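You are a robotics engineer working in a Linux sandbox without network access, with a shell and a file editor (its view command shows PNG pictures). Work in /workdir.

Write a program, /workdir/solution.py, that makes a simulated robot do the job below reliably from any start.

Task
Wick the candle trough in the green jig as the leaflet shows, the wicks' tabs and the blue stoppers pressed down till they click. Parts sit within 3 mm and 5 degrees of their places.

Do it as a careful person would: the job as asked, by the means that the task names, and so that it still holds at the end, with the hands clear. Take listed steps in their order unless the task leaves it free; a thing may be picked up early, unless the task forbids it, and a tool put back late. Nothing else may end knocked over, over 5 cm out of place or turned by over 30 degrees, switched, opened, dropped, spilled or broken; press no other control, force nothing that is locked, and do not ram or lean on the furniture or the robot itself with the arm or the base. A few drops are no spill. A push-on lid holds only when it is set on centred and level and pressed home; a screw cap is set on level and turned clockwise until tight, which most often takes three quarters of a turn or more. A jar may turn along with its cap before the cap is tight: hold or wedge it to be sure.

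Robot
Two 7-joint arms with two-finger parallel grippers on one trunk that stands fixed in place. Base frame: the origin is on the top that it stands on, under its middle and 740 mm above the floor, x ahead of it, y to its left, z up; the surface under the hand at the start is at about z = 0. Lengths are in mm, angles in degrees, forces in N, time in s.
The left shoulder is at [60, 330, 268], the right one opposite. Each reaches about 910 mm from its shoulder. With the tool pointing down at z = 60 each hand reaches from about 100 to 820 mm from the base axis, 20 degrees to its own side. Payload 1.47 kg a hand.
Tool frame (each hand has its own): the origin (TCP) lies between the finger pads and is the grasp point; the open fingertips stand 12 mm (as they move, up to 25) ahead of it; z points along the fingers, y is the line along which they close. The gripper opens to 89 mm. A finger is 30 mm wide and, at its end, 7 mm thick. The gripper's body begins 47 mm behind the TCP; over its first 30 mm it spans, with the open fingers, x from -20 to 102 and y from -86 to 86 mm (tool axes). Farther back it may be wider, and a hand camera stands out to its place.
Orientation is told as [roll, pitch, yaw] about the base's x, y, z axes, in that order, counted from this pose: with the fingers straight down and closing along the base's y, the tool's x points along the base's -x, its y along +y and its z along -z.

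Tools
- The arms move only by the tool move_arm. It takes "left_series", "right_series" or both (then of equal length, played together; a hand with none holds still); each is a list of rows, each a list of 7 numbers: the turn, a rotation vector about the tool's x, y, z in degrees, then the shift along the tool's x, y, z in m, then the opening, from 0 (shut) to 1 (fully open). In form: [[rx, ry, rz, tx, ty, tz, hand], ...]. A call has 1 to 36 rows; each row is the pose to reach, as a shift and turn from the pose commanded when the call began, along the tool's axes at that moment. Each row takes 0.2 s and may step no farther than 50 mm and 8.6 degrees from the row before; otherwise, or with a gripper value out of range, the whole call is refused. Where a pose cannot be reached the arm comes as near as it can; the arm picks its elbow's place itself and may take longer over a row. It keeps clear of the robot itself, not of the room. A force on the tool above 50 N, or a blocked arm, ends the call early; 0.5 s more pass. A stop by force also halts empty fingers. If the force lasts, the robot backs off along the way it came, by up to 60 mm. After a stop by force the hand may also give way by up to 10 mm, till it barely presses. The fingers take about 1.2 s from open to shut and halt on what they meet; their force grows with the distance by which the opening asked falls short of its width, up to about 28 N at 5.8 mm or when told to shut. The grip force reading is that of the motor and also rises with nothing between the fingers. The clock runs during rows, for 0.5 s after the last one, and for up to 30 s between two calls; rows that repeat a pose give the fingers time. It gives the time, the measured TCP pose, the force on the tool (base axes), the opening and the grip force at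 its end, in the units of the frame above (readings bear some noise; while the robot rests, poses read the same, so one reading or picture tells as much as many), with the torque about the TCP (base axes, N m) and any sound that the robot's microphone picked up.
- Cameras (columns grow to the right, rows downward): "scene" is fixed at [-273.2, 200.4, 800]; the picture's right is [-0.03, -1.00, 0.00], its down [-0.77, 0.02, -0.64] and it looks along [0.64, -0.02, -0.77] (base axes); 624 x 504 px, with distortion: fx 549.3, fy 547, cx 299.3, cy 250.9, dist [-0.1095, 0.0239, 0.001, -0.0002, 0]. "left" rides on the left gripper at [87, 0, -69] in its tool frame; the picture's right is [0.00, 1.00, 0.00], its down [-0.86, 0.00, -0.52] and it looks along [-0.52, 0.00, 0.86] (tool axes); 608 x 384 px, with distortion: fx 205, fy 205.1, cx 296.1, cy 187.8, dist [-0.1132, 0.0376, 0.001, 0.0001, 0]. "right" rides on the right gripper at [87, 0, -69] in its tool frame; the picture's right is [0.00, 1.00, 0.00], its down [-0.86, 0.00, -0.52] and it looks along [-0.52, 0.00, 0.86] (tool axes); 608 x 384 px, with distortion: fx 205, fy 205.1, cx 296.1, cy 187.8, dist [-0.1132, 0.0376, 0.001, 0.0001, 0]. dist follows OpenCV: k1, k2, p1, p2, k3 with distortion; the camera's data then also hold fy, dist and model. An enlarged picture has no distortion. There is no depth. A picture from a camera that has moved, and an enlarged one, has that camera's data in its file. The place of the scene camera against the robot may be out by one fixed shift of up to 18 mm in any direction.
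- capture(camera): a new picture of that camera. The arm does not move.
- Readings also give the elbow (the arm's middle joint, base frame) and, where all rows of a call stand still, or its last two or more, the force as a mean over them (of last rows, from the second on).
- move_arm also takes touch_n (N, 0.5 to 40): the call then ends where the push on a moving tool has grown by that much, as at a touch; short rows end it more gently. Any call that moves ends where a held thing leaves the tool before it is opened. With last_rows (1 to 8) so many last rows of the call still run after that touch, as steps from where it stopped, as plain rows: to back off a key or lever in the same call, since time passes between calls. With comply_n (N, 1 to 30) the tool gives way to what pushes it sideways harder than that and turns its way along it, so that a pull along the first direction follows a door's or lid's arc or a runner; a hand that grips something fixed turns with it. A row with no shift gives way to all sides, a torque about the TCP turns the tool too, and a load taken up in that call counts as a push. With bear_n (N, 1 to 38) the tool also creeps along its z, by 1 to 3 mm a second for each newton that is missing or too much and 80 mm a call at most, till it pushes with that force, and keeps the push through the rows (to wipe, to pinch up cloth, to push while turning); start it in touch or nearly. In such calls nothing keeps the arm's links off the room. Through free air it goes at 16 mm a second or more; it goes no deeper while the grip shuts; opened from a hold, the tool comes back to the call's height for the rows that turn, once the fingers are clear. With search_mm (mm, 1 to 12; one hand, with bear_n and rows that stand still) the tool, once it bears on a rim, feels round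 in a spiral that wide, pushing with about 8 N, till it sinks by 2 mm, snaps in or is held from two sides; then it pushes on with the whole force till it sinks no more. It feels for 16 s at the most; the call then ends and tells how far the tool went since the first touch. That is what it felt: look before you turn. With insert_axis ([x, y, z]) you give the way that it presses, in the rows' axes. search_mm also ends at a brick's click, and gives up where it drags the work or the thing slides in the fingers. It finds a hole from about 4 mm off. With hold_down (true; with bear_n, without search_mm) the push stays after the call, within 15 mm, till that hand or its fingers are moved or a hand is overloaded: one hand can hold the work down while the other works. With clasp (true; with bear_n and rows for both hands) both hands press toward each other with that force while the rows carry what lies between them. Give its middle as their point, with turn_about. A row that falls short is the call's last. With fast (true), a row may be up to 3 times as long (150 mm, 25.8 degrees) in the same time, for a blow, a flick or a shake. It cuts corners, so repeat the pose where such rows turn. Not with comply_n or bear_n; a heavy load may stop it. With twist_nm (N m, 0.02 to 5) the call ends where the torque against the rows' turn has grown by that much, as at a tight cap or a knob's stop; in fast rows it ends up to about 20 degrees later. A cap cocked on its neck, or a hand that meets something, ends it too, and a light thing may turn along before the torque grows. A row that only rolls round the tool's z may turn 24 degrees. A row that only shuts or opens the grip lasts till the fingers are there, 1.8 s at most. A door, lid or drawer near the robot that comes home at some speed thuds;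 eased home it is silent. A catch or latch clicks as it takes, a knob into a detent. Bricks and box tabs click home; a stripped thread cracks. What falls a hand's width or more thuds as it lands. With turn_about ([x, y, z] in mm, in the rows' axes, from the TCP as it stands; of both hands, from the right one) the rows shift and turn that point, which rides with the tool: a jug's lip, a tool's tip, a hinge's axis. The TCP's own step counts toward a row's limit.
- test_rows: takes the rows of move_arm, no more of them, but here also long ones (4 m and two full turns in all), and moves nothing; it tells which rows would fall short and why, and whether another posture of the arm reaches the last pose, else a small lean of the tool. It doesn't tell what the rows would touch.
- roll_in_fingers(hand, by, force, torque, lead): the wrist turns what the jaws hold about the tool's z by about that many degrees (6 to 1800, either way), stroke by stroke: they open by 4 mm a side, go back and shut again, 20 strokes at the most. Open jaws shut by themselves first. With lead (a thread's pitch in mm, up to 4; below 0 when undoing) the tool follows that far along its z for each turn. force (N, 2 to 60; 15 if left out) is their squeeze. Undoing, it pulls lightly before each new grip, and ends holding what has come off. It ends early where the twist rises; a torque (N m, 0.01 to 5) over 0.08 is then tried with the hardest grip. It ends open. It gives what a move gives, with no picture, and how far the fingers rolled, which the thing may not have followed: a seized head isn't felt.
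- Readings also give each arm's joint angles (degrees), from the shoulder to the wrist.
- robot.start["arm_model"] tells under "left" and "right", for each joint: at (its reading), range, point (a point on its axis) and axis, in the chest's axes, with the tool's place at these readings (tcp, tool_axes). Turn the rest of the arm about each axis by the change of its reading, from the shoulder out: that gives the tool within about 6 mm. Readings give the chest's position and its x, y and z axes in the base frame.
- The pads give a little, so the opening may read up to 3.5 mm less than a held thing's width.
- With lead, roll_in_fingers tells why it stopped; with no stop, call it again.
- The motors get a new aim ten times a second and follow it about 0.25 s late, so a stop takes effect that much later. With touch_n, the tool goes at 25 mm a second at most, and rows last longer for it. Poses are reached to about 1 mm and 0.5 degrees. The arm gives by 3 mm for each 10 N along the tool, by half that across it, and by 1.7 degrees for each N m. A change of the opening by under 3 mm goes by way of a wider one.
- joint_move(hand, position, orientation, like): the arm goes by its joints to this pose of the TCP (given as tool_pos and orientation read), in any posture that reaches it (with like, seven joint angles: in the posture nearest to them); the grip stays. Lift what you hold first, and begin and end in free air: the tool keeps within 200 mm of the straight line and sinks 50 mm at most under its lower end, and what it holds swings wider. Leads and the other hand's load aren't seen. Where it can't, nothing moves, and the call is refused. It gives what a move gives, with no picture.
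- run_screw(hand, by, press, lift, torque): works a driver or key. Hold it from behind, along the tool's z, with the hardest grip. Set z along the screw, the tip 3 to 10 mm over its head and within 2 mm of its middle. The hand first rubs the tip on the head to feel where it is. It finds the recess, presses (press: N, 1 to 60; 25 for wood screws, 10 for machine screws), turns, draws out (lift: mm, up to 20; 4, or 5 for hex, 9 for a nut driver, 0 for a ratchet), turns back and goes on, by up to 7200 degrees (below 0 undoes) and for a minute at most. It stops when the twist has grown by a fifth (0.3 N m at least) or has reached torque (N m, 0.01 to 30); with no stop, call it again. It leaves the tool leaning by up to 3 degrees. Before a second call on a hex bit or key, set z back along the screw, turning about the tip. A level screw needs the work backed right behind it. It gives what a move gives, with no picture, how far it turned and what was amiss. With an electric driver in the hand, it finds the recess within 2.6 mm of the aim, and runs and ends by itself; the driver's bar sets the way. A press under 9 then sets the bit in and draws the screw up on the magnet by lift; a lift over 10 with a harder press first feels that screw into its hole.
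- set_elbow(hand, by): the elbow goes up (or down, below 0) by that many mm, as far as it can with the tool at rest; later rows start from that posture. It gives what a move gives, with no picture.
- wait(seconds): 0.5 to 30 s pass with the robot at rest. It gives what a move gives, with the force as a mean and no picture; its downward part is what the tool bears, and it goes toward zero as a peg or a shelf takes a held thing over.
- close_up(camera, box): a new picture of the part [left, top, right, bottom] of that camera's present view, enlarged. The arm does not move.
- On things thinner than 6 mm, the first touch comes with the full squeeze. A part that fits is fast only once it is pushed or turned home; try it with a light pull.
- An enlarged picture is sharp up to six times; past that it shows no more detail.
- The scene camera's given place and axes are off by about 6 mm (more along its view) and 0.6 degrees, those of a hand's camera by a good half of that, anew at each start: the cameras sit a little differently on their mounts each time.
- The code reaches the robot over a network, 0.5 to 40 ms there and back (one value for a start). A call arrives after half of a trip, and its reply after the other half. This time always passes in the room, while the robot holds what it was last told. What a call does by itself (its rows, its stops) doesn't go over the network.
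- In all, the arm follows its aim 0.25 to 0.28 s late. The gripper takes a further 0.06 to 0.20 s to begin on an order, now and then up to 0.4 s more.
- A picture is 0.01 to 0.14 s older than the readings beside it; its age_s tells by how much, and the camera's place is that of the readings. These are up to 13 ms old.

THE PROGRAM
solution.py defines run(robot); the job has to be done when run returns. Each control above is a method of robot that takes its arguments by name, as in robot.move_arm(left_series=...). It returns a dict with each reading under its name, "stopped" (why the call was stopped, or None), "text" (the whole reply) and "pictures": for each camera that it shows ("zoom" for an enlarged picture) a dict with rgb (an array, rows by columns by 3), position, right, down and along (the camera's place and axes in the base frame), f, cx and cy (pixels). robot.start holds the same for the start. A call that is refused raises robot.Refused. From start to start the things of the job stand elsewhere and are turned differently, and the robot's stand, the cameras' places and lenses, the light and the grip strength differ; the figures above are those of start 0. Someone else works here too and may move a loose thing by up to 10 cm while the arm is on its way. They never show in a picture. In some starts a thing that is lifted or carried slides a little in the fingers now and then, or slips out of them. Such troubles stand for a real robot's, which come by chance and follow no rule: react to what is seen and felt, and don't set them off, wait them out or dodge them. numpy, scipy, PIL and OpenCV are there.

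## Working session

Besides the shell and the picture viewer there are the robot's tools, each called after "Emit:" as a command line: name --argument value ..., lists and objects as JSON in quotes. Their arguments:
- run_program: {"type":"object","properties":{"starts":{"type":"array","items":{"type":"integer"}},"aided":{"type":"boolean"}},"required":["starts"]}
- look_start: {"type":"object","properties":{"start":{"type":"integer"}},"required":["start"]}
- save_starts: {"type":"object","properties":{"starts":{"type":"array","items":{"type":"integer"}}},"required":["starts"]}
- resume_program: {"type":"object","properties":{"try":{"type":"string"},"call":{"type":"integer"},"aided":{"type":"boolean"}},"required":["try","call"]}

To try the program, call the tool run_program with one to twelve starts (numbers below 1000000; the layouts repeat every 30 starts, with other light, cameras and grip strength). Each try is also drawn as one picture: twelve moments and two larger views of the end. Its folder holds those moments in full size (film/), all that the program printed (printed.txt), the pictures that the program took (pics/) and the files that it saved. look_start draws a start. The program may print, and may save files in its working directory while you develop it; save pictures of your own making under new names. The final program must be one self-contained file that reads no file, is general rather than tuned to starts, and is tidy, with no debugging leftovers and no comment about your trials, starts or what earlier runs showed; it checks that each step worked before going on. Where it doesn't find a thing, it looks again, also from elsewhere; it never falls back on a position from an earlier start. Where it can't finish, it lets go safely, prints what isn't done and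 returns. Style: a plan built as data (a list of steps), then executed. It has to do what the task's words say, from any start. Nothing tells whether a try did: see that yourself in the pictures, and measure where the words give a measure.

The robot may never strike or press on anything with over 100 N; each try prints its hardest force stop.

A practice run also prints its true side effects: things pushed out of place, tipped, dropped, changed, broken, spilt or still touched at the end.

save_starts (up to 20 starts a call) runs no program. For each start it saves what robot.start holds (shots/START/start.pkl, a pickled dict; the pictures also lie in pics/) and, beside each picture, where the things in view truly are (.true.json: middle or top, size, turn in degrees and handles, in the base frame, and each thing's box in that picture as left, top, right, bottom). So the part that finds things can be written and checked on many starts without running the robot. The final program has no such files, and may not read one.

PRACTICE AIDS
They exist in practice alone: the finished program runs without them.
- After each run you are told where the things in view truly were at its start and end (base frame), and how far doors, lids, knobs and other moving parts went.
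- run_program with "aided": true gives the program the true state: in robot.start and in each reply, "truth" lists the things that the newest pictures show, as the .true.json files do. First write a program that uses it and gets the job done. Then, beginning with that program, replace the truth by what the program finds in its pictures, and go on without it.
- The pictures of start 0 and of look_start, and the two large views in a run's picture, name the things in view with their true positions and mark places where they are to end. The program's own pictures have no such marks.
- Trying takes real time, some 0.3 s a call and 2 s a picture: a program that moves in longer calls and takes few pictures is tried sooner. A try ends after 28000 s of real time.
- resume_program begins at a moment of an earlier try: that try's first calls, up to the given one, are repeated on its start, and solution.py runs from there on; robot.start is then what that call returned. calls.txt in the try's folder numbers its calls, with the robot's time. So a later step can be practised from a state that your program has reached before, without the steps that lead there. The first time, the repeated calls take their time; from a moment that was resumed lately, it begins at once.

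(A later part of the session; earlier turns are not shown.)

```bash
cd /workdir; cat parts/p8_skills.py
```

```text
# ---------------------------------------------------------------- taking a part

TILTS = (0, -15, 15, -30, 30)
LIFT = 115.0  # a part is taken from this far above
CLEAR = 128.0  # the height of a part's foot at which it passes over the wicks
STEADY = (2, 0.7, 0.15, 0.2, 0.3, 0.2)  # how well a held part's pose is known: along the pads, across them, up
SLIDING = (0.6, 0.7, 6, 0.3, 3, 0.3)  # and how it may sink and swing between the pads


def grasp(thing, yaw, tilt):
    """The tool's pose on a part, in the part's frame; a tilted finger takes it nearer to its lower corner."""
    side = 1 if tilt >= 0 else -1
    corner = flat(side * 15 * (1 - min(abs(tilt), 45) / 45) ** 1.5, 0, max(thing.kind.floor, 2 - thing.place[2, 3]))
    tips = flat(side * 15, 0, -fingertip(thing.kind.width))
    return flat(yaw=yaw) @ corner @ pose(turn=(0, tilt, 0)) @ FINGERS_DOWN @ tips


def spins(kind):
    return np.linspace(0, 360, kind.turns, endpoint=False)


def track(tool, height, end=0.0):
    return [raised(tool, height), raised(tool, height / 2), raised(tool, end)]


def set_tracks(thing, seat, in_hand):
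    """The tool's tracks down to each of the ways in which a part can sit in its seat."""
    return [track(seat @ flat(yaw=yaw) @ inv(in_hand), CLEAR - seat[2, 3], 7) for yaw in spins(thing.kind)]


def pick_tracks(cell, hand, thing, tilt):
    """The tool's tracks down to a part, and an added cost for those from which the camera would not see it."""
    tracks = [track(thing.place @ grasp(thing, yaw, tilt), LIFT) for yaw in spins(thing.kind)]
    return tracks, np.where(cell.in_sight(hand, [poses[0] for poses in tracks], thing.place[:3, 3] + 8 * UP), 0, 60)


def choose(cell, thing, seat, barred):
    """The hand and the tilt that suit both taking a part and seating it."""
    kind, best = thing.kind, (np.inf, None, None)
    for tilt, hand in itertools.product(TILTS, cell.hands):
        cost = 1.2 * abs(tilt) + 12 * (hand is not cell.active) + 12 * (not hand.eye.calibrated)
        cost += barred.get((hand.side, tilt), 0)
        if cost < best[0]:
            space, (tracks, extra) = cell.space(hand, alone=True), pick_tracks(cell, hand, thing, tilt)
            cost += (hand.chain.postures(np.array(tracks), hand_balls(kind.opening), space, None)[0] + extra).min()
        if cost < best[0]:
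            tracks = set_tracks(thing, seat, inv(grasp(thing, 0, tilt)))
            cost += hand.chain.postures(np.array(tracks), hand_balls(kind.release), space, None)[0].min()
        if cost < best[0]:
            best = cost, hand, tilt
    if best[1] is None:
        raise Trouble(f"no hand can take the {thing.name} and seat it")
    return best[1:]


def measure(cell, thing, views, reach):
    """Updates the place of a loose part, and of its holder, from views; false if it is not there."""
    holder = thing.holder
    if holder:
        place, match = fit(holder.shape, holder.place, views, reach=reach, hiding=cell.hiding(thing.name))
        if match < 0.5:
            return False
        cell.shift(holder, place)
    play, reach = ((1, 1, 0, 0, 0, 0), 2.5) if holder else (FLAT, reach)
    place, match = fit(thing.shape, thing.place, views, play, reach)
    if match > 0.45 and not (holder and thing.name == "wick"):
        thing.place = place
    return match > 0.45


def confirm(cell, hand, thing, reach):
    """Looks whether a loose part still is within reach (mm) of where it was."""
    view = hand.look(np.vstack([each.surroundings(reach) for each in (thing, thing.holder) if each]))
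    before = thing.place
    if not measure(cell, thing, [view], reach) or apart(before, thing.place) > 1.5 * reach:
        thing.state = "lost"
        raise Trouble(f"the {thing.name} is not where it was")


def search(cell, hand, thing):
    """Looks for a lost part from more and more sides."""
    last, views = thing.place[:3, 3] * (1, 1, 0), []
    target = thing.holder or thing
    for count, turn in enumerate((0, 120, 240, 60)):
        yaws = yaw_of(hand.aim @ FINGERS_DOWN) + turn + np.array([0, -30, 30])
        if cell.visit(hand, last, 300 + 20 * count, yaws):
            views.append(hand.look())
            near = cell.bench_top(0) & (norm(GRID - last[:2], axis=2) < 160 + 100 * count)
            pattern = PATTERNS[target.name.split()[-1]]
            for _, place in Survey(views, cell.hiding("leaflet")).find(pattern, near, 2):
                thing.state = "loose"
                cell.shift(target, raised(place, target.place[2, 3]))
                if measure(cell, thing, views, 12):
                    return
                thing.state = "lost"
    raise Trouble(f"the {thing.name} is nowhere to be seen")


def pick(cell, hand, thing, tilt):
    """Takes a loose part, looking at it all the way down, and lifts it."""
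    kind = thing.kind
    hand.grip(kind.opening)
    tracks, extra = pick_tracks(cell, hand, thing, tilt)
    hold = inv(thing.place) @ tracks[hand.reach(tracks, extra)][-1]
    confirm(cell, hand, thing, 16)
    hand.glide(raised(thing.place @ hold, kind.height - kind.floor + 12))
    confirm(cell, hand, thing, 4)
    if hand.glide(thing.place @ hold, touch=5):
        raise Trouble(f"the fingers met something on the way to the {thing.name}")
    confirm(cell, hand, thing, 3)
    hand.grip(0)
    if abs(hand.width - kind.width + 0.5) > 1.2 + kind.width / 10:
        raise Trouble(f"the fingers did not close on the {thing.name}")
    thing.in_hand = inv(hand.tool) @ thing.place
    thing.in_hand[1, 3] = 0
    hand.load, thing.state, thing.holder = thing, "held", None
    hand.glide(raised(hand.aim, 100))


def check_hold(hand):
    """Looks how the part lies in the fingers now; returns the picture."""
    thing = hand.load
    thing.place = hand.tool @ thing.in_hand
    view = hand.look(np.vstack([thing.surroundings(8), thing.place[:3, 3] - 30 * UP]))
    expected = hand.tool @ thing.in_hand
    pads = flat(*moved(hand.tool, (0, 0, 18)), yaw_of(hand.tool))
    place, match = fit(thing.shape, expected, [view], STEADY, 3, pivot=pads)
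    if match < 0.75 or abs((inv(pads) @ (place - expected))[0, 3]) > 1.1:
        slid, better = fit(thing.shape, expected, [view], SLIDING, 10, pivot=pads)
        place, match = (slid, better) if better > match - 0.05 else (place, match)
    thing.place = place if match > 0.45 else expected
    thing.in_hand = inv(hand.tool) @ thing.place
    return view


# ---------------------------------------------------------------- seating a part

NUDGES = ((0, 0), (0, 0), (1.2, 0), (-1.2, 0), (0, 1), (0, -1))  # along the tool's x and y


def approach(hand, goal, height, step=25.0):
    """Sinks to that height over goal and settles there; false if something is in the way."""
    if hand.glide(raised(goal, height), step, touch=8):
        return False
    hand.settle(raised(goal, height))
    return True


def press(hand, goal, force):
    """Pushes towards goal and past it, bit by bit, till something clicks or takes that force; true if it clicked."""
    sounds, felt = hand.cell.sounds, hand.force[2]
    before = len(sounds)
    for height in np.arange(hand.aim[2, 3] - goal[2, 3] - 1.5, -12, -1.5):
        hand.glide(raised(goal, height), 1, give=True)
        if "snap" in sounds[before:] or hand.force[2] - felt > force:
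            break
    return "snap" in sounds[before:]


def press_on(cell, hand, point, opening):
    """Comes straight down on a point with the fingertips; returns whether it clicked and how high they stopped."""
    hand.grip(opening)
    ways = list(itertools.product(yaw_of(hand.aim @ FINGERS_DOWN) + np.arange(0, 360, 30), TILTS))
    goals = [flat(*point, yaw) @ pose(turn=(0, tilt, 0)) @ FINGERS_DOWN @ flat(z=-fingertip(opening))
             for yaw, tilt in ways]
    hover = CLEAR + 12 - point[2]
    goal = goals[hand.reach([track(goal, hover, 14) for goal in goals], [1.2 * abs(tilt) for _, tilt in ways])]
    before = len(cell.sounds)
    hand.glide(raised(goal, 8), 2, touch=4)
    clicked = "snap" in cell.sounds[before:] or press(hand, goal, 14)
    height = hand.tool[2, 3] - goal[2, 3]
    hand.rise(goal[2, 3] + hover, 2)
    return clicked, height


def let_go(hand):
    thing, hand.load = hand.load, None
    thing.place, thing.state = hand.tool @ thing.in_hand, "seated"
    hand.grip(thing.kind.release)


def set_down(hand, goal, gates):
    """Lowers the held part through each gate till it bears, centres it and lets it go; false if it is blocked."""
    step = 25
    for gate in gates:
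        if not approach(hand, goal, gate + 2, step):
            return False
        step = 2
    hand.glide(raised(goal, -6), 1, touch=8)
    gap = hand.tool[2, 3] - goal[2, 3]
    if gap > 4.5:
        return False
    hand.glide(raised(goal, gap + 1), give=True)
    hand.settle(raised(goal, gap + 1))
    let_go(hand)
    return True


def snap_in(hand, goal, gates):
    """Presses the held wick's tab into its ring and lets it go; false if it does not click."""
    before = len(hand.cell.sounds)
    if approach(hand, goal, gates[0] + 2):
        press(hand, goal, 10)
    if "snap" in hand.cell.sounds[before:]:
        let_go(hand)
    return hand.load is None


def thread_on(hand, goal, gates):
    """Brings the wick's tip just into the held stopper and lets that slide down: a firm hand would lever the tab out."""
    if not approach(hand, goal, gates[0] + 1, 4):
        return False
    for _ in range(6):
        if hand.tool[2, 3] - goal[2, 3] > gates[0] - 1.2:
            hand.glide(raised(hand.aim, -0.8))
    let_go(hand)
    return True


def seat_part(cell, hand, step, seat):
    """Carries the held part over its seat and puts it in; a stopper is lined up with the tip of its wick."""
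    thing = hand.load
    tracks = set_tracks(thing, seat, thing.in_hand)
    seat = seat @ flat(yaw=spins(thing.kind)[hand.reach(tracks, balls=hand_balls(thing.kind.release))])
    hover = hand.aim[2, 3]
    for nudge in NUDGES:
        view, target = check_hold(hand), seat
        if thing.name == "stopper":
            rise = WICK_TOP - BAR_TOP
            tip, match = fit(SHAPES["tip"], raised(seat, rise), [view], (2, 2, 0, 0, 0, 0), 2.5, thing.bodies())
            target = raised(tip, -rise) if match > 0.45 else seat
        goal = target @ inv(thing.in_hand)
        goal = flat(*moved(flat(yaw=yaw_of(goal)), (*nudge, 0))) @ goal
        done = step.insert(hand, goal, [gate - seat[2, 3] for gate in step.gates])
        hand.rise(hover, 2 if thing.name == "bar" else 25)
        if done:
            thing.place = target
            return
    raise Trouble(f"the {thing.name} does not go in")


def press_stopper(cell, hand, thing):
    """Presses a stopper home, with a finger on each side of its wick."""
    clicked, height = press_on(cell, hand, thing.place[:3, 3] + 13 * UP, 9)
    if not clicked:
        raise Trouble("the stopper did not click")


def mend_wicks(cell, hand, near):
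    """Presses the wicks in again, the nearest first, if a tab was heard to pop out of its ring."""
    for wick in sorted(cell.all("wick", "seated"), key=lambda wick: apart(wick.place, near)):
        if "pop" in cell.sounds and press_on(cell, hand, wick.place[:3, 3] + WICK_LENGTH * UP, 0)[0]:
            cell.sounds.remove("pop")
    if "pop" in cell.sounds:
        raise Trouble("a wick's tab is out of its ring")


def inspect(cell, hand):
    jig, views = cell.one("jig"), []
    for turn in (45, 135):
        if cell.visit(hand, jig.place[:3, 3] + 60 * UP, 230, yaw_of(jig.place) + turn + np.array([0, 180, 20, 200, -20, 160])):
            views.append(hand.look(moved(jig.place, box((-130, 130), (-45, 45), (0, 110)))))
    seen, match = fit(jig.shape, jig.place, views, reach=3, hiding=cell.hiding("bar", "trough"))
    trough = cell.one("trough")
    place, match = fit(trough.shape, trough.place, views, reach=4, hiding=[moved(jig.place, p) for p in POSTS + GUIDES] + cell.hiding("bar"))
    trough.place = jig.place @ inv(seen) @ place
    out = ["trough %s" % (inv(seen) @ place)[:2, 3]]
    for bar in cell.all("bar", "seated"):
        place, match = fit(bar.shape, bar.place, views, (3, 3, 3, 1, 1, 1), 4, cell.hiding("stopper"))
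        out.append("bar %s" % (inv(seen) @ place)[:3, 3])
    for wick in cell.all("wick", "seated"):
        place, match = fit(SHAPES["tip"], raised(wick.place, WICK_LENGTH), views, (2, 2, 2, 0, 0, 0), 2.5)
        _say("## tip", (inv(seen) @ place)[:3, 3])
    for thing in cell.all("stopper", "seated"):
        place, match = fit(thing.shape[:1], thing.place, views, (3, 3, 3, 0, 0, 0), 4)
        _say("## stopper", (inv(seen) @ place)[:3, 3])
    print(*out)


Step = namedtuple("Step", "part base x z gates insert")
PLAN = [
    Step("trough", "jig", 0, PLATE_TOP, (68, 22), set_down),
    *(Step("wick", "trough", x, RING_FLOOR - PLATE_TOP, (21.5,), snap_in) for x in SEATS),
    Step("bar", "jig", 0, POCKET_FLOOR, (WICK_TOP, 68), set_down),
    *(Step("stopper", "trough", x, BAR_TOP - PLATE_TOP, (WICK_TOP + 5,), thread_on) for x in SEATS),
]


def run(robot):
    cell = Cell(robot)
    cell.survey()
    for step in PLAN:
        thing = cell.all(step.part, "loose")[0]
        for attempt in range(4):
            try:
                seat = cell.one(step.base).place @ flat(step.x, 0, step.z)
                if thing.state == "lost":
                    search(cell, hand, thing)
                if thing.state == "loose":
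                    hand, tilt = choose(cell, thing, seat, {})
                    _say("## STEP", step.part, hand.side, tilt)
                    cell.use(hand)
                    pick(cell, hand, thing, tilt)
                if thing.state == "held":
                    seat_part(cell, hand, step, cell.one(step.base).place @ flat(step.x, 0, step.z))
                if thing.name == "stopper":
                    press_stopper(cell, hand, thing)
                mend_wicks(cell, hand, seat)
                break
            except Trouble as trouble:
                print("TROUBLE", step.part, step.x, trouble)
                if isinstance(trouble, Slipped):
                    hand.look()
                    robot.capture(camera="scene")
                    return
                hand = cell.active
                if not hand.load:
                    hand.grip(thing.kind.opening)
                hand.rise(200)
        else:
            return
        if step in (PLAN[0], PLAN[4], PLAN[7]):
            inspect(cell, hand)
```

```bash
cd /workdir; cat parts/p1_geometry.py parts/p2_views.py parts/p3_search.py
```

```text
"""Wick the candle trough: trough into the jig, three wicks, centring bar, three stoppers.

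Lengths are in mm and angles in degrees. A pose is a 4 x 4 matrix in the base frame.
"""
import itertools
import re
from collections import namedtuple

import cv2
import numpy as np
from scipy.sparse.csgraph import dijkstra
from scipy.spatial.transform import Rotation

# ---------------------------------------------------------------- geometry

UP = np.array([0.0, 0.0, 1.0])
FINGERS_DOWN = np.diag([-1.0, 1.0, -1.0, 1.0])
inv = np.linalg.inv
norm = np.linalg.norm


class Trouble(Exception):
    """A step did not go as planned; it may be worth another try."""


def pose(shift=(0, 0, 0), turn=(0, 0, 0)):
    """The pose with this shift and this rotation vector."""
    matrix = np.eye(4)
    matrix[:3, :3] = Rotation.from_rotvec(turn, degrees=True).as_matrix()
    matrix[:3, 3] = shift
    return matrix


def flat(x=0.0, y=0.0, z=0.0, yaw=0.0):
    return pose((x, y, z), (0, 0, yaw))


def raised(matrix, by):
    return flat(z=by) @ matrix


def moved(matrix, points):
    return np.asarray(points, float) @ matrix[:3, :3].T + matrix[:3, 3]


def turn_of(matrix):
    return Rotation.from_matrix(matrix[..., :3, :3]).as_rotvec(degrees=True)


def yaw_of(matrix):
    return np.degrees(np.arctan2(matrix[1, 0], matrix[0, 0]))


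def lean_of(matrix):
    return np.degrees(np.arccos(np.clip(matrix[2, 2], -1, 1)))


def apart(a, b):
    return norm(a[:3, 3] - b[:3, 3])


def ramp(value, low, high):
    return np.clip((value - low) / (high - low), 0, 1)


def box(xs, ys, zs):
    """The corners of a box."""
    return np.array(list(itertools.product(xs, ys, zs)), float)


def ring(radius, z, x=0.0):
    angle = np.linspace(0, 2 * np.pi, 48, endpoint=False)
    return np.column_stack([x + radius * np.cos(angle), radius * np.sin(angle), np.full(48, z)])


# ---------------------------------------------------------------- pictures

FAR = 3000.0
WOOD_CHROMA = np.array([0.35, -0.36])  # log(red / green), log(blue / green) of the bench top


class Eye:
    """What has been learnt about one hand's camera: its colour cast and how it sits."""

    def __init__(self):
        self.cast, self.fix, self.calibrated = np.zeros(2, "f4"), np.eye(4), False

    def tune(self, rgb):
        """Takes the colour cast from the bench top in a picture."""
        chroma, wood = chroma_of(rgb)[rgb.max(2) > 50], WOOD_CHROMA
        for _ in range(10):
            near = norm(chroma - wood, axis=1) < 0.2
            wood = chroma[near].mean(0) if near.any() else wood
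        self.cast = (wood - WOOD_CHROMA).astype("f4")


def chroma_of(rgb):
    level = np.log(rgb.astype("f4") + 6)
    return level[..., ::2] - level[..., 1:2]


class View:
    """One picture; mount is where its camera is said to be, robot_parts are convex parts that may be in the way."""

    def __init__(self, picture, eye, mount, robot_parts=()):
        self.eye, self.mount, self.robot_parts = eye, mount, robot_parts
        self.rgb = cv2.GaussianBlur(picture["rgb"].astype("f4"), (0, 0), 0.7)
        self.size = np.array(self.rgb.shape[1::-1])
        self.focal = np.array([picture["f"], picture.get("fy", picture["f"])])
        self.middle = np.array([picture["cx"], picture["cy"]]) - 0.5
        self.dist = picture.get("dist", np.zeros(5))
        self.classify()

    def classify(self):
        """Notes how much each pixel looks like each material, from 0 to 1."""
        u, v = np.moveaxis(chroma_of(self.rgb) - self.eye.cast, 2, 0)
        warm, level = ramp(u - v, 0.25, 0.45), self.rgb[..., 1]
        wood = warm * ramp(u + 0.65 * v, -0.02, 0.04) * ramp(-v, 0.1, 0.2)
        light = level / (np.median(level[wood > 0.5]) if (wood > 0.5).mean() > 0.02 else 110.0)
        self.colours = {
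            None: np.ones_like(u),
            "wood": wood,
            "tan": ramp(u - v, 0.2, 0.28) * ramp(-u - 0.65 * v, -0.02, 0.02) * ramp(u, 0.0, 0.05)
            * ramp(light, 0.7, 1.0),
            "green": ramp(-u, 0.05, 0.25) * ramp(-v, -0.02, 0.08),
            "purple": ramp(u, 0.0, 0.12) * ramp(v, 0.05, 0.25),
            "blue": ramp(-u, 0.02, 0.2) * ramp(v, 0.1, 0.3),
            "pale": ramp(-np.hypot(u, v), -0.22, -0.1) * ramp(light, 0.8, 1.2),
            "wall": ramp(-np.hypot(u, v), -0.22, -0.1) * ramp(v - u, -0.12, -0.06),
            "dark": ramp(-light, -0.9, -0.5),
        }

    @property
    def camera(self):
        return self.mount @ self.eye.fix

    def project(self, points, camera=None):
        """Pixels and depths of points."""
        local = moved(inv(self.camera if camera is None else camera), points)
        depth = local[..., 2]
        x, y = np.moveaxis(local[..., :2], -1, 0) / np.maximum(depth, 1.0)
        k1, k2, p1, p2, k3 = self.dist
        r2 = np.minimum(x * x + y * y, 3.5)
        gain = 1 + r2 * (k1 + r2 * (k2 + r2 * k3))
        bent = np.stack([x * gain + 2 * p1 * x * y + p2 * (r2 + 2 * x * x),
                         y * gain + 2 * p2 * x * y + p1 * (r2 + 2 * y * y)], -1)
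        return np.clip(bent * self.focal + self.middle, -3e4, 3e4), depth

    def cover(self, parts):
        """For each pixel, how near the nearest of these convex parts comes that takes it up; FAR if none does."""
        nearest = np.full(self.rgb.shape[:2], FAR, "f4")
        ranges = [norm(part - self.camera[:3, 3], axis=1).min() for part in parts]
        for index in np.argsort(ranges)[::-1]:
            pixels, depth = self.project(parts[index])
            if (depth > 5).sum() > 2:
                hull = cv2.convexHull((pixels[depth > 5] * 8).round().astype("i4"))
                cv2.fillConvexPoly(nearest, hull, float(ranges[index]), shift=3)
        return nearest

    def sight(self, hiding):
        """How far each pixel sees, past the robot and these other parts."""
        return self.cover([*self.robot_parts, *hiding])


def sample(image, pixels, beyond=0.0):
    """The image's values at an array (rows, columns, 2) of pixels."""
    return cv2.remap(image, pixels.astype("f4"), None, cv2.INTER_LINEAR, borderValue=(beyond,) * 3)


# ---------------------------------------------------------------- rough search on the bench

CELL = 4.0
GRID = np.stack(np.meshgrid(np.arange(-600, 1150, CELL), np.arange(-1000, 1000, CELL), indexing="ij"), -1)


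def slab(colour, length, width, heights, gap):
    """Patches that describe a block of one colour with bare wood around it."""
    body = [(0, 0, length - 6, width - 6)]
    rim = [(0, side * (width / 2 + gap), length, 12) for side in (-1, 1)]
    ends = [(side * (length / 2 + gap), 0, 12, width) for side in (-1, 1)]
    inside = [(colour, z, 0.6 / len(heights), body) for z in heights]
    return inside + [(colour, heights[-1], -0.25, rim), (colour, heights[-1], -0.15, ends)]


# Patches are (colour, height, weight, rectangles as x, y, length, width); a negative weight asks for wood.
PATTERNS = {
    "jig": slab("green", 259, 89, (0, 12), 30),
    "trough": slab("purple", 180, 56, (0, 44), 30),
    "bar": slab("pale", 230, 22, (20,), 16),
    "holder": slab("tan", 140, 44, (14,), 16),
    "leaflet": [("pale", 12, 0.25, [(0, -88, 410, 8)]), ("pale", 130, 0.15, [(0, -5, 410, 8)]),
                ("green", 52, 0.3, [(-22, -60, 120, 16), (130, -60, 125, 16)]), ("pale", 0, -0.3, [(0, -110, 410, 12)]),
                ("pale", 0, -0.2, [(-232, -76, 28, 20), (232, -76, 28, 20)])],
}


class Survey:
    """Several pictures laid onto the bench, to search for things by their colour and size."""

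    def __init__(self, views, hiding=()):
        self.views, self.planes = views, {}
        self.open = [view.sight(hiding) == FAR for view in views]

    def votes(self, colour, z):
        """How many pictures show this colour at each cell of the plane at height z."""
        if z not in self.planes:
            points = np.dstack([GRID, np.full(GRID.shape[:2], z)])
            self.planes[z] = [np.where(depth[..., None] > 20, pixels, -9).astype("f4")
                              for pixels, depth in (view.project(points) for view in self.views)]
        return sum(sample(view.colours[colour] * free, pixels)
                   for view, free, pixels in zip(self.views, self.open, self.planes[z]))

    def evidence(self, colour, z):
        """From 1 where all pictures show the colour to -1 where all show bare wood."""
        yes, no = self.votes(colour, z), self.votes("wood", z)
        return (yes - no) / (yes + no + 0.3)

    def bench(self):
        """The pose and the half sizes of the bench top that the robot stands on."""
        wood = cv2.morphologyEx((self.votes("wood", 0) > 0.8).astype("u1"), cv2.MORPH_OPEN, np.ones((5, 5), "u1"))
        _, labels = cv2.connectedComponents(cv2.dilate(wood, np.ones((15, 15), "u1")))
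        near = labels[(norm(GRID - (250, 0), axis=2) < 450) & (wood > 0)]
        if not near.size:
            raise Trouble("the bench is not in view")
        middle, size, yaw = cv2.minAreaRect(GRID[(labels == np.bincount(near).argmax()) & (wood > 0)].astype("f4"))
        return flat(*middle, yaw=yaw), np.array(size) / 2 + CELL

    def find(self, patches, allowed, count=1, turns=180):
        """The best places of a pattern, each as (score, pose)."""
        maps = [self.evidence(colour, z).astype("f4") for colour, z, _, _ in patches]
        middle = np.argwhere(allowed).mean(0)
        side = int(2 * norm(np.argwhere(allowed) - middle, axis=1).max()) + 130
        best, best_yaw = np.full(allowed.shape, -1.0), np.zeros(allowed.shape)
        for yaw in np.arange(0, turns, 4.0):
            warp = cv2.getRotationMatrix2D(middle[::-1], -yaw, 1)
            warp[:, 2] += side / 2 - middle[::-1]
            score = np.zeros((side, side), "f4")
            for evidence, (_, _, weight, shapes) in zip(maps, patches):
                turned = cv2.warpAffine(evidence, warp, (side, side))
                for x, y, length, width in shapes:
                    mean = cv2.blur(turned, (int(width / CELL) | 1, int(length / CELL) | 1))
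                    score += weight / len(shapes) * np.roll(mean, (-round(x / CELL), -round(y / CELL)), (0, 1))
            score = cv2.warpAffine(score, warp, allowed.shape[::-1], flags=cv2.INTER_LINEAR | cv2.WARP_INVERSE_MAP)
            best_yaw[score > best] = yaw
            best = np.maximum(best, score)
        best[~allowed] = -1
        found = []
        for _ in range(count):
            cell = np.unravel_index(best.argmax(), best.shape)
            found.append((best[cell], flat(*GRID[cell], yaw=best_yaw[cell])))
            best[within(found[-1][1], (110, 35))] = -1
        return found


def within(place, half):
    """The cells of the grid that lie in a rectangle."""
    return (abs((GRID - place[:2, 3]) @ place[:2, :2]) < half).all(2)
```

```bash
cd /workdir; cat parts/p4_fit.py parts/p5_chain.py
```

```text
# ---------------------------------------------------------------- fine fit of outlines

def rounded(length, width, radius, z):
    """The outline of a rectangle with round corners."""
    arc = ring(radius, z)[1::2]
    return arc + np.sign(arc) * (length / 2 - radius, width / 2 - radius, 0)


def turned_part(*profile, x=0.0):
    """The hull of a round part, from pairs of radius and height."""
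    return np.vstack([ring(radius, z, x) for radius, z in profile])


SEATS = (-55, 0, 55)  # where the rings, the wicks and the bar's holes lie along the jig
SLOTS = (-45, 0, 45)  # where the parts stand along their holders
PLATE_TOP, RING_FLOOR, POCKET_FLOOR, BAR_TOP, WICK_LENGTH = 12.0, 17.0, 58.0, 66.0, 90.0
WICK_TOP = RING_FLOOR + WICK_LENGTH
POSTS = [box((side * 92, side * 125.5), (-24, 24), (12, 68)) for side in (-1, 1)]
GUIDES = [box((a * 52, a * 72), (b * 28.5, b * 40), (12, 22)) for a in (-1, 1) for b in (-1, 1)]
EARS = [box((side * 128, side * 152), (-14, 14), (0, 9)) for side in (-1, 1)]
TAB, STEM = turned_part((9.4, 0.1), (9.4, 0.6)), turned_part((1.25, 9), (1.25, WICK_LENGTH))
STOPPER = turned_part((7.5, 0), (7.5, 12), (6.5, 13))
SPIGOT = turned_part((3.2, -5), (3.8, 0))

# A shape is a list of layers (colour, convex parts, parts that hide them), with its origin in the middle of its foot.
# The colour None stands for any edge, a leading minus for a hole in that colour.
SHAPES = {
    "jig": [("green", [box((-129.5, 129.5), (-44.5, 44.5), (0, 11.7)), *POSTS], GUIDES + EARS)],
    "trough": [("purple", [np.vstack([rounded(178, 54, 7, 0), rounded(180, 56, 8, 1.5),
                                      rounded(180, 56, 8, 44.5), rounded(178, 54, 7, 46)])], [])],
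    "bar": [("pale", [box((-115, 115), (-11, 11), (0, 8))], []), ("-pale", [ring(4.3, 7.5, x) for x in SEATS], [])],
    "wick": [(None, [TAB], [STEM]), ("bright", [STEM], [])],
    "tip": [(None, [turned_part((1.25, -9), (1.25, 0))], [turned_part((1.25, -30), (1.25, -8))]),
            ("bright", [ring(1.25, 0)], [])],
    "stopper": [("blue", [STOPPER, SPIGOT], [])],
    "wick holder": [("tan", [box((-70, 70), (-24, 24), (14,))], [])],
    "stopper holder": [("tan", [box((-70, 70), (-20, 20), (14,))], [])],
    "leaflet": [("pale", [np.vstack([box((-210, 210), (-96, 96), (0,)), box((-210, 210), (90,), (265,))])], [])],
}


def bodies(name, place):
    """The convex parts of a thing where it stands."""
    return [moved(place, part) for part in SHAPES[name][0][1] + SHAPES[name][0][2]]


def outline(view, place, layer, sight):
    """Points on the visible outline of a layer, in its own frame, with their outward normals in the picture."""
    colour, parts, blockers = layer
    points, ahead = [], []
    for part in parts:
        local = moved(inv(view.camera) @ place, part)
        rays = (local[:, :2] / np.maximum(local[:, 2:], 5)).astype("f4")
        corners = part[cv2.convexHull(rays, returnPoints=False)[:, 0]]
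        steps = np.roll(corners, -1, 0) - corners
        lengths = norm(steps, axis=1)
        marks = np.linspace(0, lengths.sum(), 602)[1:-1]
        edge = np.searchsorted(np.cumsum(lengths), marks)
        tangents = steps[edge] / lengths[edge, None]
        points.append(corners[edge] + (marks - np.cumsum(lengths)[edge] + lengths[edge])[:, None] * tangents)
        ahead.append(points[-1] + lengths.sum() / 601 * tangents)
    points = np.vstack(points)
    pixels, depth = view.project(moved(place, points))
    steps = view.project(moved(place, np.vstack(ahead)))[0] - pixels
    lengths = norm(steps, axis=1) + 1e-9
    normals = steps[:, ::-1] * (1, -1) / lengths[:, None]
    ranges = norm(moved(place, points) - view.camera[:3, 3], axis=1)
    free = depth > 5
    for side in (-3, 3):
        free &= sample(sight, (pixels + side * normals)[None])[0] > ranges
    if len(parts + blockers) > 1:
        own = view.cover([moved(place, part) for part in parts + blockers])
        free &= sample(own, (pixels + 3 * normals)[None])[0] > 0.8 * FAR
    run = np.cumsum(lengths * free)
    keep = np.diff(run // np.clip(run[-1] / 200, 2, 7), prepend=0) > 0
    return points[keep], normals[keep] * (-1 if colour and colour[0] == "-" else 1)


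def edge_strength(view, colour, pixels, normals):
    """How much the picture looks like a layer's edge at pixels (n, k, 2) with normals (n, 2), from 0 to 1."""
    normals = normals[:, None]
    inner, outer = (sample(view.rgb, pixels + by * normals) for by in (-0.8, 0.8))
    change = inner[..., 2] - outer[..., 2] if colour == "bright" else abs(inner - outer).mean(2)
    contrast = np.maximum(change, 0) / (inner.mean(2) + outer.mean(2) + 40)
    strength = contrast / (contrast + 0.04) * (np.minimum(inner.max(2), outer.max(2)) > 0)
    if colour in (None, "bright"):
        return strength
    inner, outer = (sample(view.colours[colour.lstrip("-")], pixels + by * normals) for by in (-2.5, 2.5))
    return strength * ramp(inner - outer, -0.05, 0.6)


def find_edges(view, place, shape, sight, reach, jointly):
    """Outline points, their normals, the pixels of the edges found within reach (mm) and the strength of those."""
    layers = [(layer[0], *outline(view, place, layer, sight)) for layer in shape]
    layers = [(colour, points, normals, view.project(moved(place, points))[0])
              for colour, points, normals in layers if len(points)]
    if not layers:
        return np.zeros((0, 3)), np.zeros((0, 2)), np.zeros((0, 2)), np.zeros(0)
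    points, normals, pixels = (np.vstack([layer[i] for layer in layers]) for i in (1, 2, 3))
    span = max(2.5, reach * view.focal[0] / np.median(view.project(moved(place, points))[1]))
    if jointly:
        steps = np.linspace(-span, span, min(61, int(span * 1.3) | 1))
        shifts = np.dstack(np.meshgrid(steps, steps)).reshape(1, -1, 2)
        total = sum(edge_strength(view, colour, at[:, None] + shifts, out).sum(0) for colour, _, out, at in layers)
        best = (total * (1 - 0.1 * norm(shifts[0], axis=1) / span)).argmax()
        return points, normals, pixels + shifts[0, best], np.full(len(points), 0.5)
    steps = np.arange(-span, span + 0.1, 0.25 if span < 12 else 0.5)
    strength = np.vstack([edge_strength(view, colour, at[:, None] + steps[:, None] * out[:, None], out)
                          for colour, _, out, at in layers])
    peak = (strength * (1 - 0.25 * abs(steps) / span)).argmax(1)
    height = strength[np.arange(len(peak)), peak]
    mass = np.maximum(strength - 0.75 * height[:, None], 0) * (abs(steps - steps[peak, None]) < 2) + 1e-9
    offset = mass @ steps / mass.sum(1)
    return points, normals, pixels + offset[:, None] * normals, height


FLAT = (20, 20, 0, 0, 0, 10)  # how far a thing that lies flat may be from a guess: shifts, then turns
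CAMERA_PLAY = (4, 4, 5, 0.5, 0.5, 0.5)
BLOOM = 0.15  # how much larger or smaller than it is a thing may look


def fit(shape, guess, views, play=FLAT, reach=12.0, hiding=(), pivot=None, calibrate=False):
    """The pose at which a shape's outline matches the views, and the share of the outline that was seen to match.

    play is about the axes of pivot. With calibrate, how the views' camera sits is fitted as well.
    """
    pivot = guess if pivot is None else pivot
    spread = np.r_[play, CAMERA_PLAY if calibrate else np.zeros(6), BLOOM]
    free = np.nonzero(spread)[0]
    sights = [view.sight(hiding) for view in views]

    def unpack(values):
        values = values * spread
        return pivot @ pose(values[:3], values[3:6]) @ inv(pivot) @ guess, pose(values[6:9], values[9:12])

    def misfit(values):
        place, fix = unpack(values)
        errors = []
        for view, (points, normals, found, _) in zip(views, edges):
            pixels, depth = view.project(moved(place, points), view.mount @ fix if calibrate else None)
            errors.append(((pixels - found) * normals).sum(1) + values[12] * BLOOM * view.focal[0] / depth)
        return np.concatenate(errors)

    values = np.zeros(13)
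    for stage, span in enumerate([reach, *(s for s in (8, 5, 3, 2) if s < reach), 1.2, 0.8, 0.6]):
        edges = [find_edges(view, unpack(values)[0], shape, sight, span, stage == 0) for view, sight in zip(views, sights)]
        strength = np.concatenate([edge[3] for edge in edges])
        if len(strength) < 12:
            return guess, 0.0
        for _ in range(4):
            errors = misfit(values)
            slopes = np.column_stack([(misfit(values + 1e-3 * np.eye(13)[i]) - errors) / 1e-3 for i in free])
            scale = max(0.7, 1.5 * np.median(abs(errors[strength >= min(0.15, strength.max())])))
            weights = ramp(strength, 0.08, 0.45) / (1 + (errors / scale) ** 2) / (3 * scale ** 2)
            values[free] -= np.linalg.solve(slopes.T @ (weights[:, None] * slopes) + np.eye(len(free)),
                                            slopes.T @ (weights * errors) + values[free])
        if calibrate:
            views[0].eye.fix = unpack(values)[1]
    return unpack(values)[0], float(np.mean((strength > 0.2) & (abs(misfit(values)) < 1.5)))


# ---------------------------------------------------------------- kinematics and free space

Space = namedtuple("Space", "large small")  # solids to keep well away from, and solids that the fingers work among


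def solid(place, half, radius=0.0):
    """An obstacle: a box with these half sizes, padded by radius."""
    return inv(place).astype("f4"), np.array(half, "f4"), radius


def distance(solids, points):
    """How far points are from the nearest solid."""
    least = np.full(points.shape[:-1], 1e3, "f4")
    for to_local, half, radius in solids:
        x, y, z = (abs(points @ to_local[i, :3] + to_local[i, 3]) - half[i] for i in range(3))
        outside = np.sqrt(np.maximum(x, 0) ** 2 + np.maximum(y, 0) ** 2 + np.maximum(z, 0) ** 2)
        least = np.minimum(least, outside + np.minimum(np.maximum(np.maximum(x, y), z), 0) - radius)
    return least


# The robot's fixed parts: the mast with its foot, plate and head, and the feet of the arms.
STAND = [solid(flat(z=0), (0, 0, 10), 50), solid(flat(z=60), (0, 0, 10), 40), solid(flat(-11, 0, 105), (86, 24, 8), 3),
         solid(pose((-92, 0, 490), (0, -13.7, 0)), (0, 0, 390), 21), solid(flat(-170, 0, 930), (60, 100, 60), 40),
         solid(flat(60, 330), (0, 0, 150), 58), solid(flat(60, -330), (0, 0, 150), 58)]

# Balls that fill the links of an upright arm: link, ahead of its foot, towards the mast, height, radius.
LINK_BALLS = np.array([
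    (1, 0, 0, 210, 52), (1, 0, 0, 268, 54), (1, 0, 60, 268, 56),
    (2, 0, 72, 285, 54), (2, 0, 72, 345, 54), (2, 0, 35, 385, 54), (2, 0, 0, 400, 52), (2, 0, 0, 450, 50),
    (3, 12, 25, 500, 50), (3, 12, -25, 500, 50), (3, 52, 55, 561, 50), (3, 52, 0, 561, 48), (3, 52, -55, 561, 50),
    (4, 20, 45, 620, 48), (4, 20, -45, 620, 48), (4, -15, 20, 670, 48), (4, -15, -20, 670, 48), (4, -25, 0, 730, 46),
    (5, -25, 0, 780, 44), (5, -25, 25, 840, 38), (5, -25, -25, 840, 38), (5, -25, 35, 900, 42), (5, -25, -35, 900, 42),
    (6, -65, 0, 903, 44), (6, -101, 0, 903, 44), (6, -101, 0, 945, 43), (6, -101, 0, 985, 42)], float)


def fingertip(opening):
    """How far the fingertips stand ahead of the tool point."""
    return np.sqrt(55 ** 2 - (opening / 2 - 8.7) ** 2) - 30


def finger_parts(opening):
    """The convex parts of the gripper that its own camera sees, in the tool frame."""
    tip, gap = fingertip(opening), opening / 2
    parts = [box((-28, 28), (-52, 52), (-47, -75))]
    for side in (-1, 1):
        parts += [box((-15.5, 15.5), (side * gap, side * (gap + 7.5)), (tip + 0.5, tip - 40)),
                  box((-15.5, 15.5), (side * (gap + 5), side * (gap + 15)), (tip - 10, tip - 45)),
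                  box((-19, 19), (side * (gap + 4), side * (60 + 0.6 * gap)), (tip - 33, -75))]
    return parts


def hand_balls(opening):
    """Balls (x, y, z, radius in the tool frame) that fill the gripper and its camera."""
    tip, gap = fingertip(opening), opening / 2
    balls = [(0, 0, -72, 29), (0, 0, -100, 33), (-40, 0, -88, 22), (-40, 0, -108, 22),
             (94, 0, -84, 22), (52, 0, -114, 11), (70, 0, -102, 11)]
    for side in (-1, 1):
        balls += [(0, side * 25, -72, 29), (0, side * 22, -100, 33), (0, side * 14, -128, 39), (0, side * 16, -162, 39),
                  (0, side * (gap + 16), tip - 45, 16), (0, side * (44 + 0.6 * gap), tip - 72, 17)]
        balls += [(x, side * (gap + 6), tip - back, 7) for x in (-8, 8) for back in (7, 22)]
    return np.array(balls, float)


class Chain:
    """One arm's kinematics and rough shape."""

    def __init__(self, start, side):
        model, chest = start["arm_model"][side], np.array(start["chest position"], float)
        self.home, self.limits = np.array(model["at"], float), np.array(model["range"], float)
        self.points = np.array(model["point"], float) + chest
        self.axes = np.array(model["axis"], float) / norm(model["axis"], axis=1, keepdims=True)
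        self.cross = np.cross(np.eye(3), self.axes[:, None])
        self.tool = pose(np.array(model["tcp"]) + chest)
        self.tool[:3, :3] = Rotation.from_matrix(np.array(model["tool_axes"]).T).as_matrix()
        self.foot = self.points[0] * (1, 1, 0)
        self.link = LINK_BALLS[:, 0].astype(int)
        upright = LINK_BALLS[:, 1:4] * (1, -np.sign(self.foot[1]), 1) + self.foot
        back = inv(self.links(np.zeros((1, 7)))[0, self.link])
        self.centres = np.einsum("kij,kj->ki", back[:, :3, :3], upright) + back[:, :3, 3]
        self.random = np.random.default_rng(0)

    def links(self, joints):
        """How each link has moved from its home posture; joints is (n, 7)."""
        angle = np.radians(joints - self.home)[..., None, None]
        step = np.tile(np.eye(4), (len(joints), 7, 1, 1))
        step[..., :3, :3] += np.sin(angle) * self.cross + (1 - np.cos(angle)) * (self.cross @ self.cross)
        step[..., :3, 3] = self.points - np.einsum("nkij,kj->nki", step[..., :3, :3], self.points)
        links = [np.tile(np.eye(4), (len(joints), 1, 1))]
        for joint in range(7):
            links.append(links[-1] @ step[:, joint])
        return np.stack(links, 1)

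    def forward(self, joints):
        return self.links(np.atleast_2d(joints))[:, 7] @ self.tool

    def solve(self, goals, joints, rounds=20):
        """Joint angles near the given ones for tool poses, and whether they reach them."""
        joints = np.array(joints, float)
        for _ in range(rounds):
            links = self.links(joints)
            tool = links[:, 7] @ self.tool
            axes = np.einsum("nkij,kj->nki", links[:, :7, :3, :3], self.axes)
            points = np.einsum("nkij,kj->nki", links[:, :7, :3, :3], self.points) + links[:, :7, :3, 3]
            turn = goals[..., :3, :3] @ tool[:, :3, :3].transpose(0, 2, 1)
            spin = (turn - turn.transpose(0, 2, 1))[:, (2, 0, 1), (1, 2, 0)] / 2
            angle = np.arctan2(norm(spin, axis=1), (np.trace(turn, axis1=1, axis2=2) - 1) / 2)
            error = np.hstack([(goals[..., :3, 3] - tool[:, :3, 3]) / 300,
                               spin * (angle / (norm(spin, axis=1) + 1e-12))[:, None]])
            slopes = np.concatenate([np.cross(axes, tool[:, None, :3, 3] - points) / 300, axes], 2)
            normal = slopes.transpose(0, 2, 1) @ slopes + 1e-3 * np.eye(6)
            change = np.degrees(slopes @ np.linalg.solve(normal, error[..., None]))[..., 0]
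            joints += change / np.maximum(1, abs(change).max(1, keepdims=True) / 35)
        return joints, norm(error, axis=1) < 2e-3

    def slack(self, joints):
        return np.minimum(joints - self.limits[:, 0], self.limits[:, 1] - joints)

    def balls(self, joints, hand):
        """The centres and radii of the balls of the links, then of the hand."""
        links = self.links(np.atleast_2d(joints))
        own, tool = links[:, self.link], links[:, 7] @ self.tool
        arm = np.einsum("nkij,kj->nki", own[..., :3, :3], self.centres) + own[..., :3, 3]
        tip = hand[:, :3] @ tool[:, :3, :3].transpose(0, 2, 1) + tool[:, None, :3, 3]
        return np.hstack([arm, tip]).astype("f4"), np.r_[LINK_BALLS[:, 4], hand[:, 3]].astype("f4")

    def room(self, joints, hand, space):
        """How near the arm comes to large things and to itself (n), and each of its balls to small things (n, k)."""
        centres, radii = self.balls(joints, hand)
        link = np.r_[self.link, np.full(len(hand), 7)]
        large = distance(space.large, centres) - radii
        large[:, link == 1] = 1e3
        large[:, link > 2] = np.minimum(large, distance(STAND, centres) - radii)[:, link > 2]
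        a, b = np.nonzero((link[:, None] >= link + 3) & (link[:, None] >= 5))
        own = norm(centres[:, a] - centres[:, b], axis=2) - radii[a] - radii[b]
        return np.minimum(large.min(1), own.min(1)), distance(space.small, centres[:, link > 3]) - radii[link > 3]

    def clearance(self, joints, hand, space):
        large, small = self.room(joints, hand, space)
        return np.minimum(large, small.min(1))

    def postures(self, tracks, hand, space, now):
        """For tracks (n, k) of tool poses, the cost and the joint angles (n, k, 7) of the best posture for each."""
        swings = np.array([-75, -35, 0, 35, 75])
        goals = np.repeat(tracks, len(swings), 0)
        wrist = goals[:, 0, :3, 3] - 246 * goals[:, 0, :3, 2] - self.foot
        bearing = np.degrees(np.arctan2(wrist[:, 1], wrist[:, 0])) * self.axes[0, 2]
        swing = np.tile(swings, len(tracks))
        joints = np.tile([0.0, -15, 0, 115, 0, 80, 0], (len(goals), 1))
        joints[:, 0], joints[:, 2] = bearing + swing, -swing
        joints, good = self.solve(goals[:, 0], joints, 25)
        path = [(joints + 180) % 360 - 180]
        for k in range(1, tracks.shape[1]):
            joints, reached = self.solve(goals[:, k], path[-1], 6)
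            path.append(joints)
            good &= reached
        path = np.stack(path, 1)
        slack = self.slack(path).min(1)
        good &= slack.min(1) > 4
        cost = np.where(good, 0.0, np.inf)
        if good.any():
            large, small = self.room(path[good].reshape(-1, 7), hand, space)
            large, small = large.reshape(good.sum(), -1).min(1), small.reshape(good.sum(), path.shape[1], -1).min(1)
            cost[good] = np.where((large > 4) & (small.min(1) > 0), 0.04 * np.maximum(0, 40 - large) ** 2, np.inf)
            cost[good] += 0.2 * np.maximum(0, 10 - small).sum(1)
        cost += (np.maximum(0, 20 - slack).sum(1) + np.maximum(0, 20 - abs(path[:, :, 5])).max(1)
                 + abs(path[:, 0, [2, 4]]) @ (0.06, 0.04))
        if now is not None:
            cost += 0.04 * abs(path[:, 0] - now).sum(1)
        cost = cost.reshape(len(tracks), -1)
        return cost.min(1), path.reshape(cost.shape + path.shape[1:])[np.arange(len(cost)), cost.argmin(1)]

    def route(self, start, goal, hand, space):
        """Postures from start to goal between which the joints can go straight."""
        ends = np.array([start, goal])
        need = min(15, self.clearance(ends, hand, space).min() - 2)
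        lifted = [self.solve(raised(self.forward(ends), by), ends, 10)[0] for by in (30, 70, 130, 220)]
        share = self.random.random((600, 1))
        spread = self.random.normal(size=(600, 7)) * self.random.choice([8, 20, 40], (600, 1))
        between = np.vstack([*lifted, start + share * (goal - start) + spread])
        tools = self.forward(between)
        between = between[(self.slack(between).min(1) > 4) & (tools[:, 2, 2] < -0.4)]
        nodes = np.vstack([ends, between[self.clearance(between, hand, space) > need + 5][:200]])
        places = self.forward(nodes)[:, :3, 3]
        weights = norm(nodes[:, None] - nodes, axis=2) + 0.4 * norm(places[:, None] - places, axis=2) + 10
        checked = set()
        for _ in range(1500):
            lengths, before = dijkstra(weights, indices=1, return_predecessors=True)
            if np.isinf(lengths[0]):
                break
            path = [0]
            while path[-1] != 1:
                path.append(before[path[-1]])
            for a, b in zip(path, path[1:]):
                if (a, b) not in checked:
                    line = np.linspace(nodes[a], nodes[b], 2 + int(abs(nodes[a] - nodes[b])[:6].max() / 2
                                                                   + abs(nodes[a] - nodes[b])[6] / 8))
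                    if self.clearance(line, hand, space).min() < need or self.forward(line)[:, 2, 2].max() > -0.1:
                        weights[a, b] = weights[b, a] = 0
                        break
                    checked.add((a, b))
            else:
                return nodes[path]
        raise Trouble("no free way for the arm")
```

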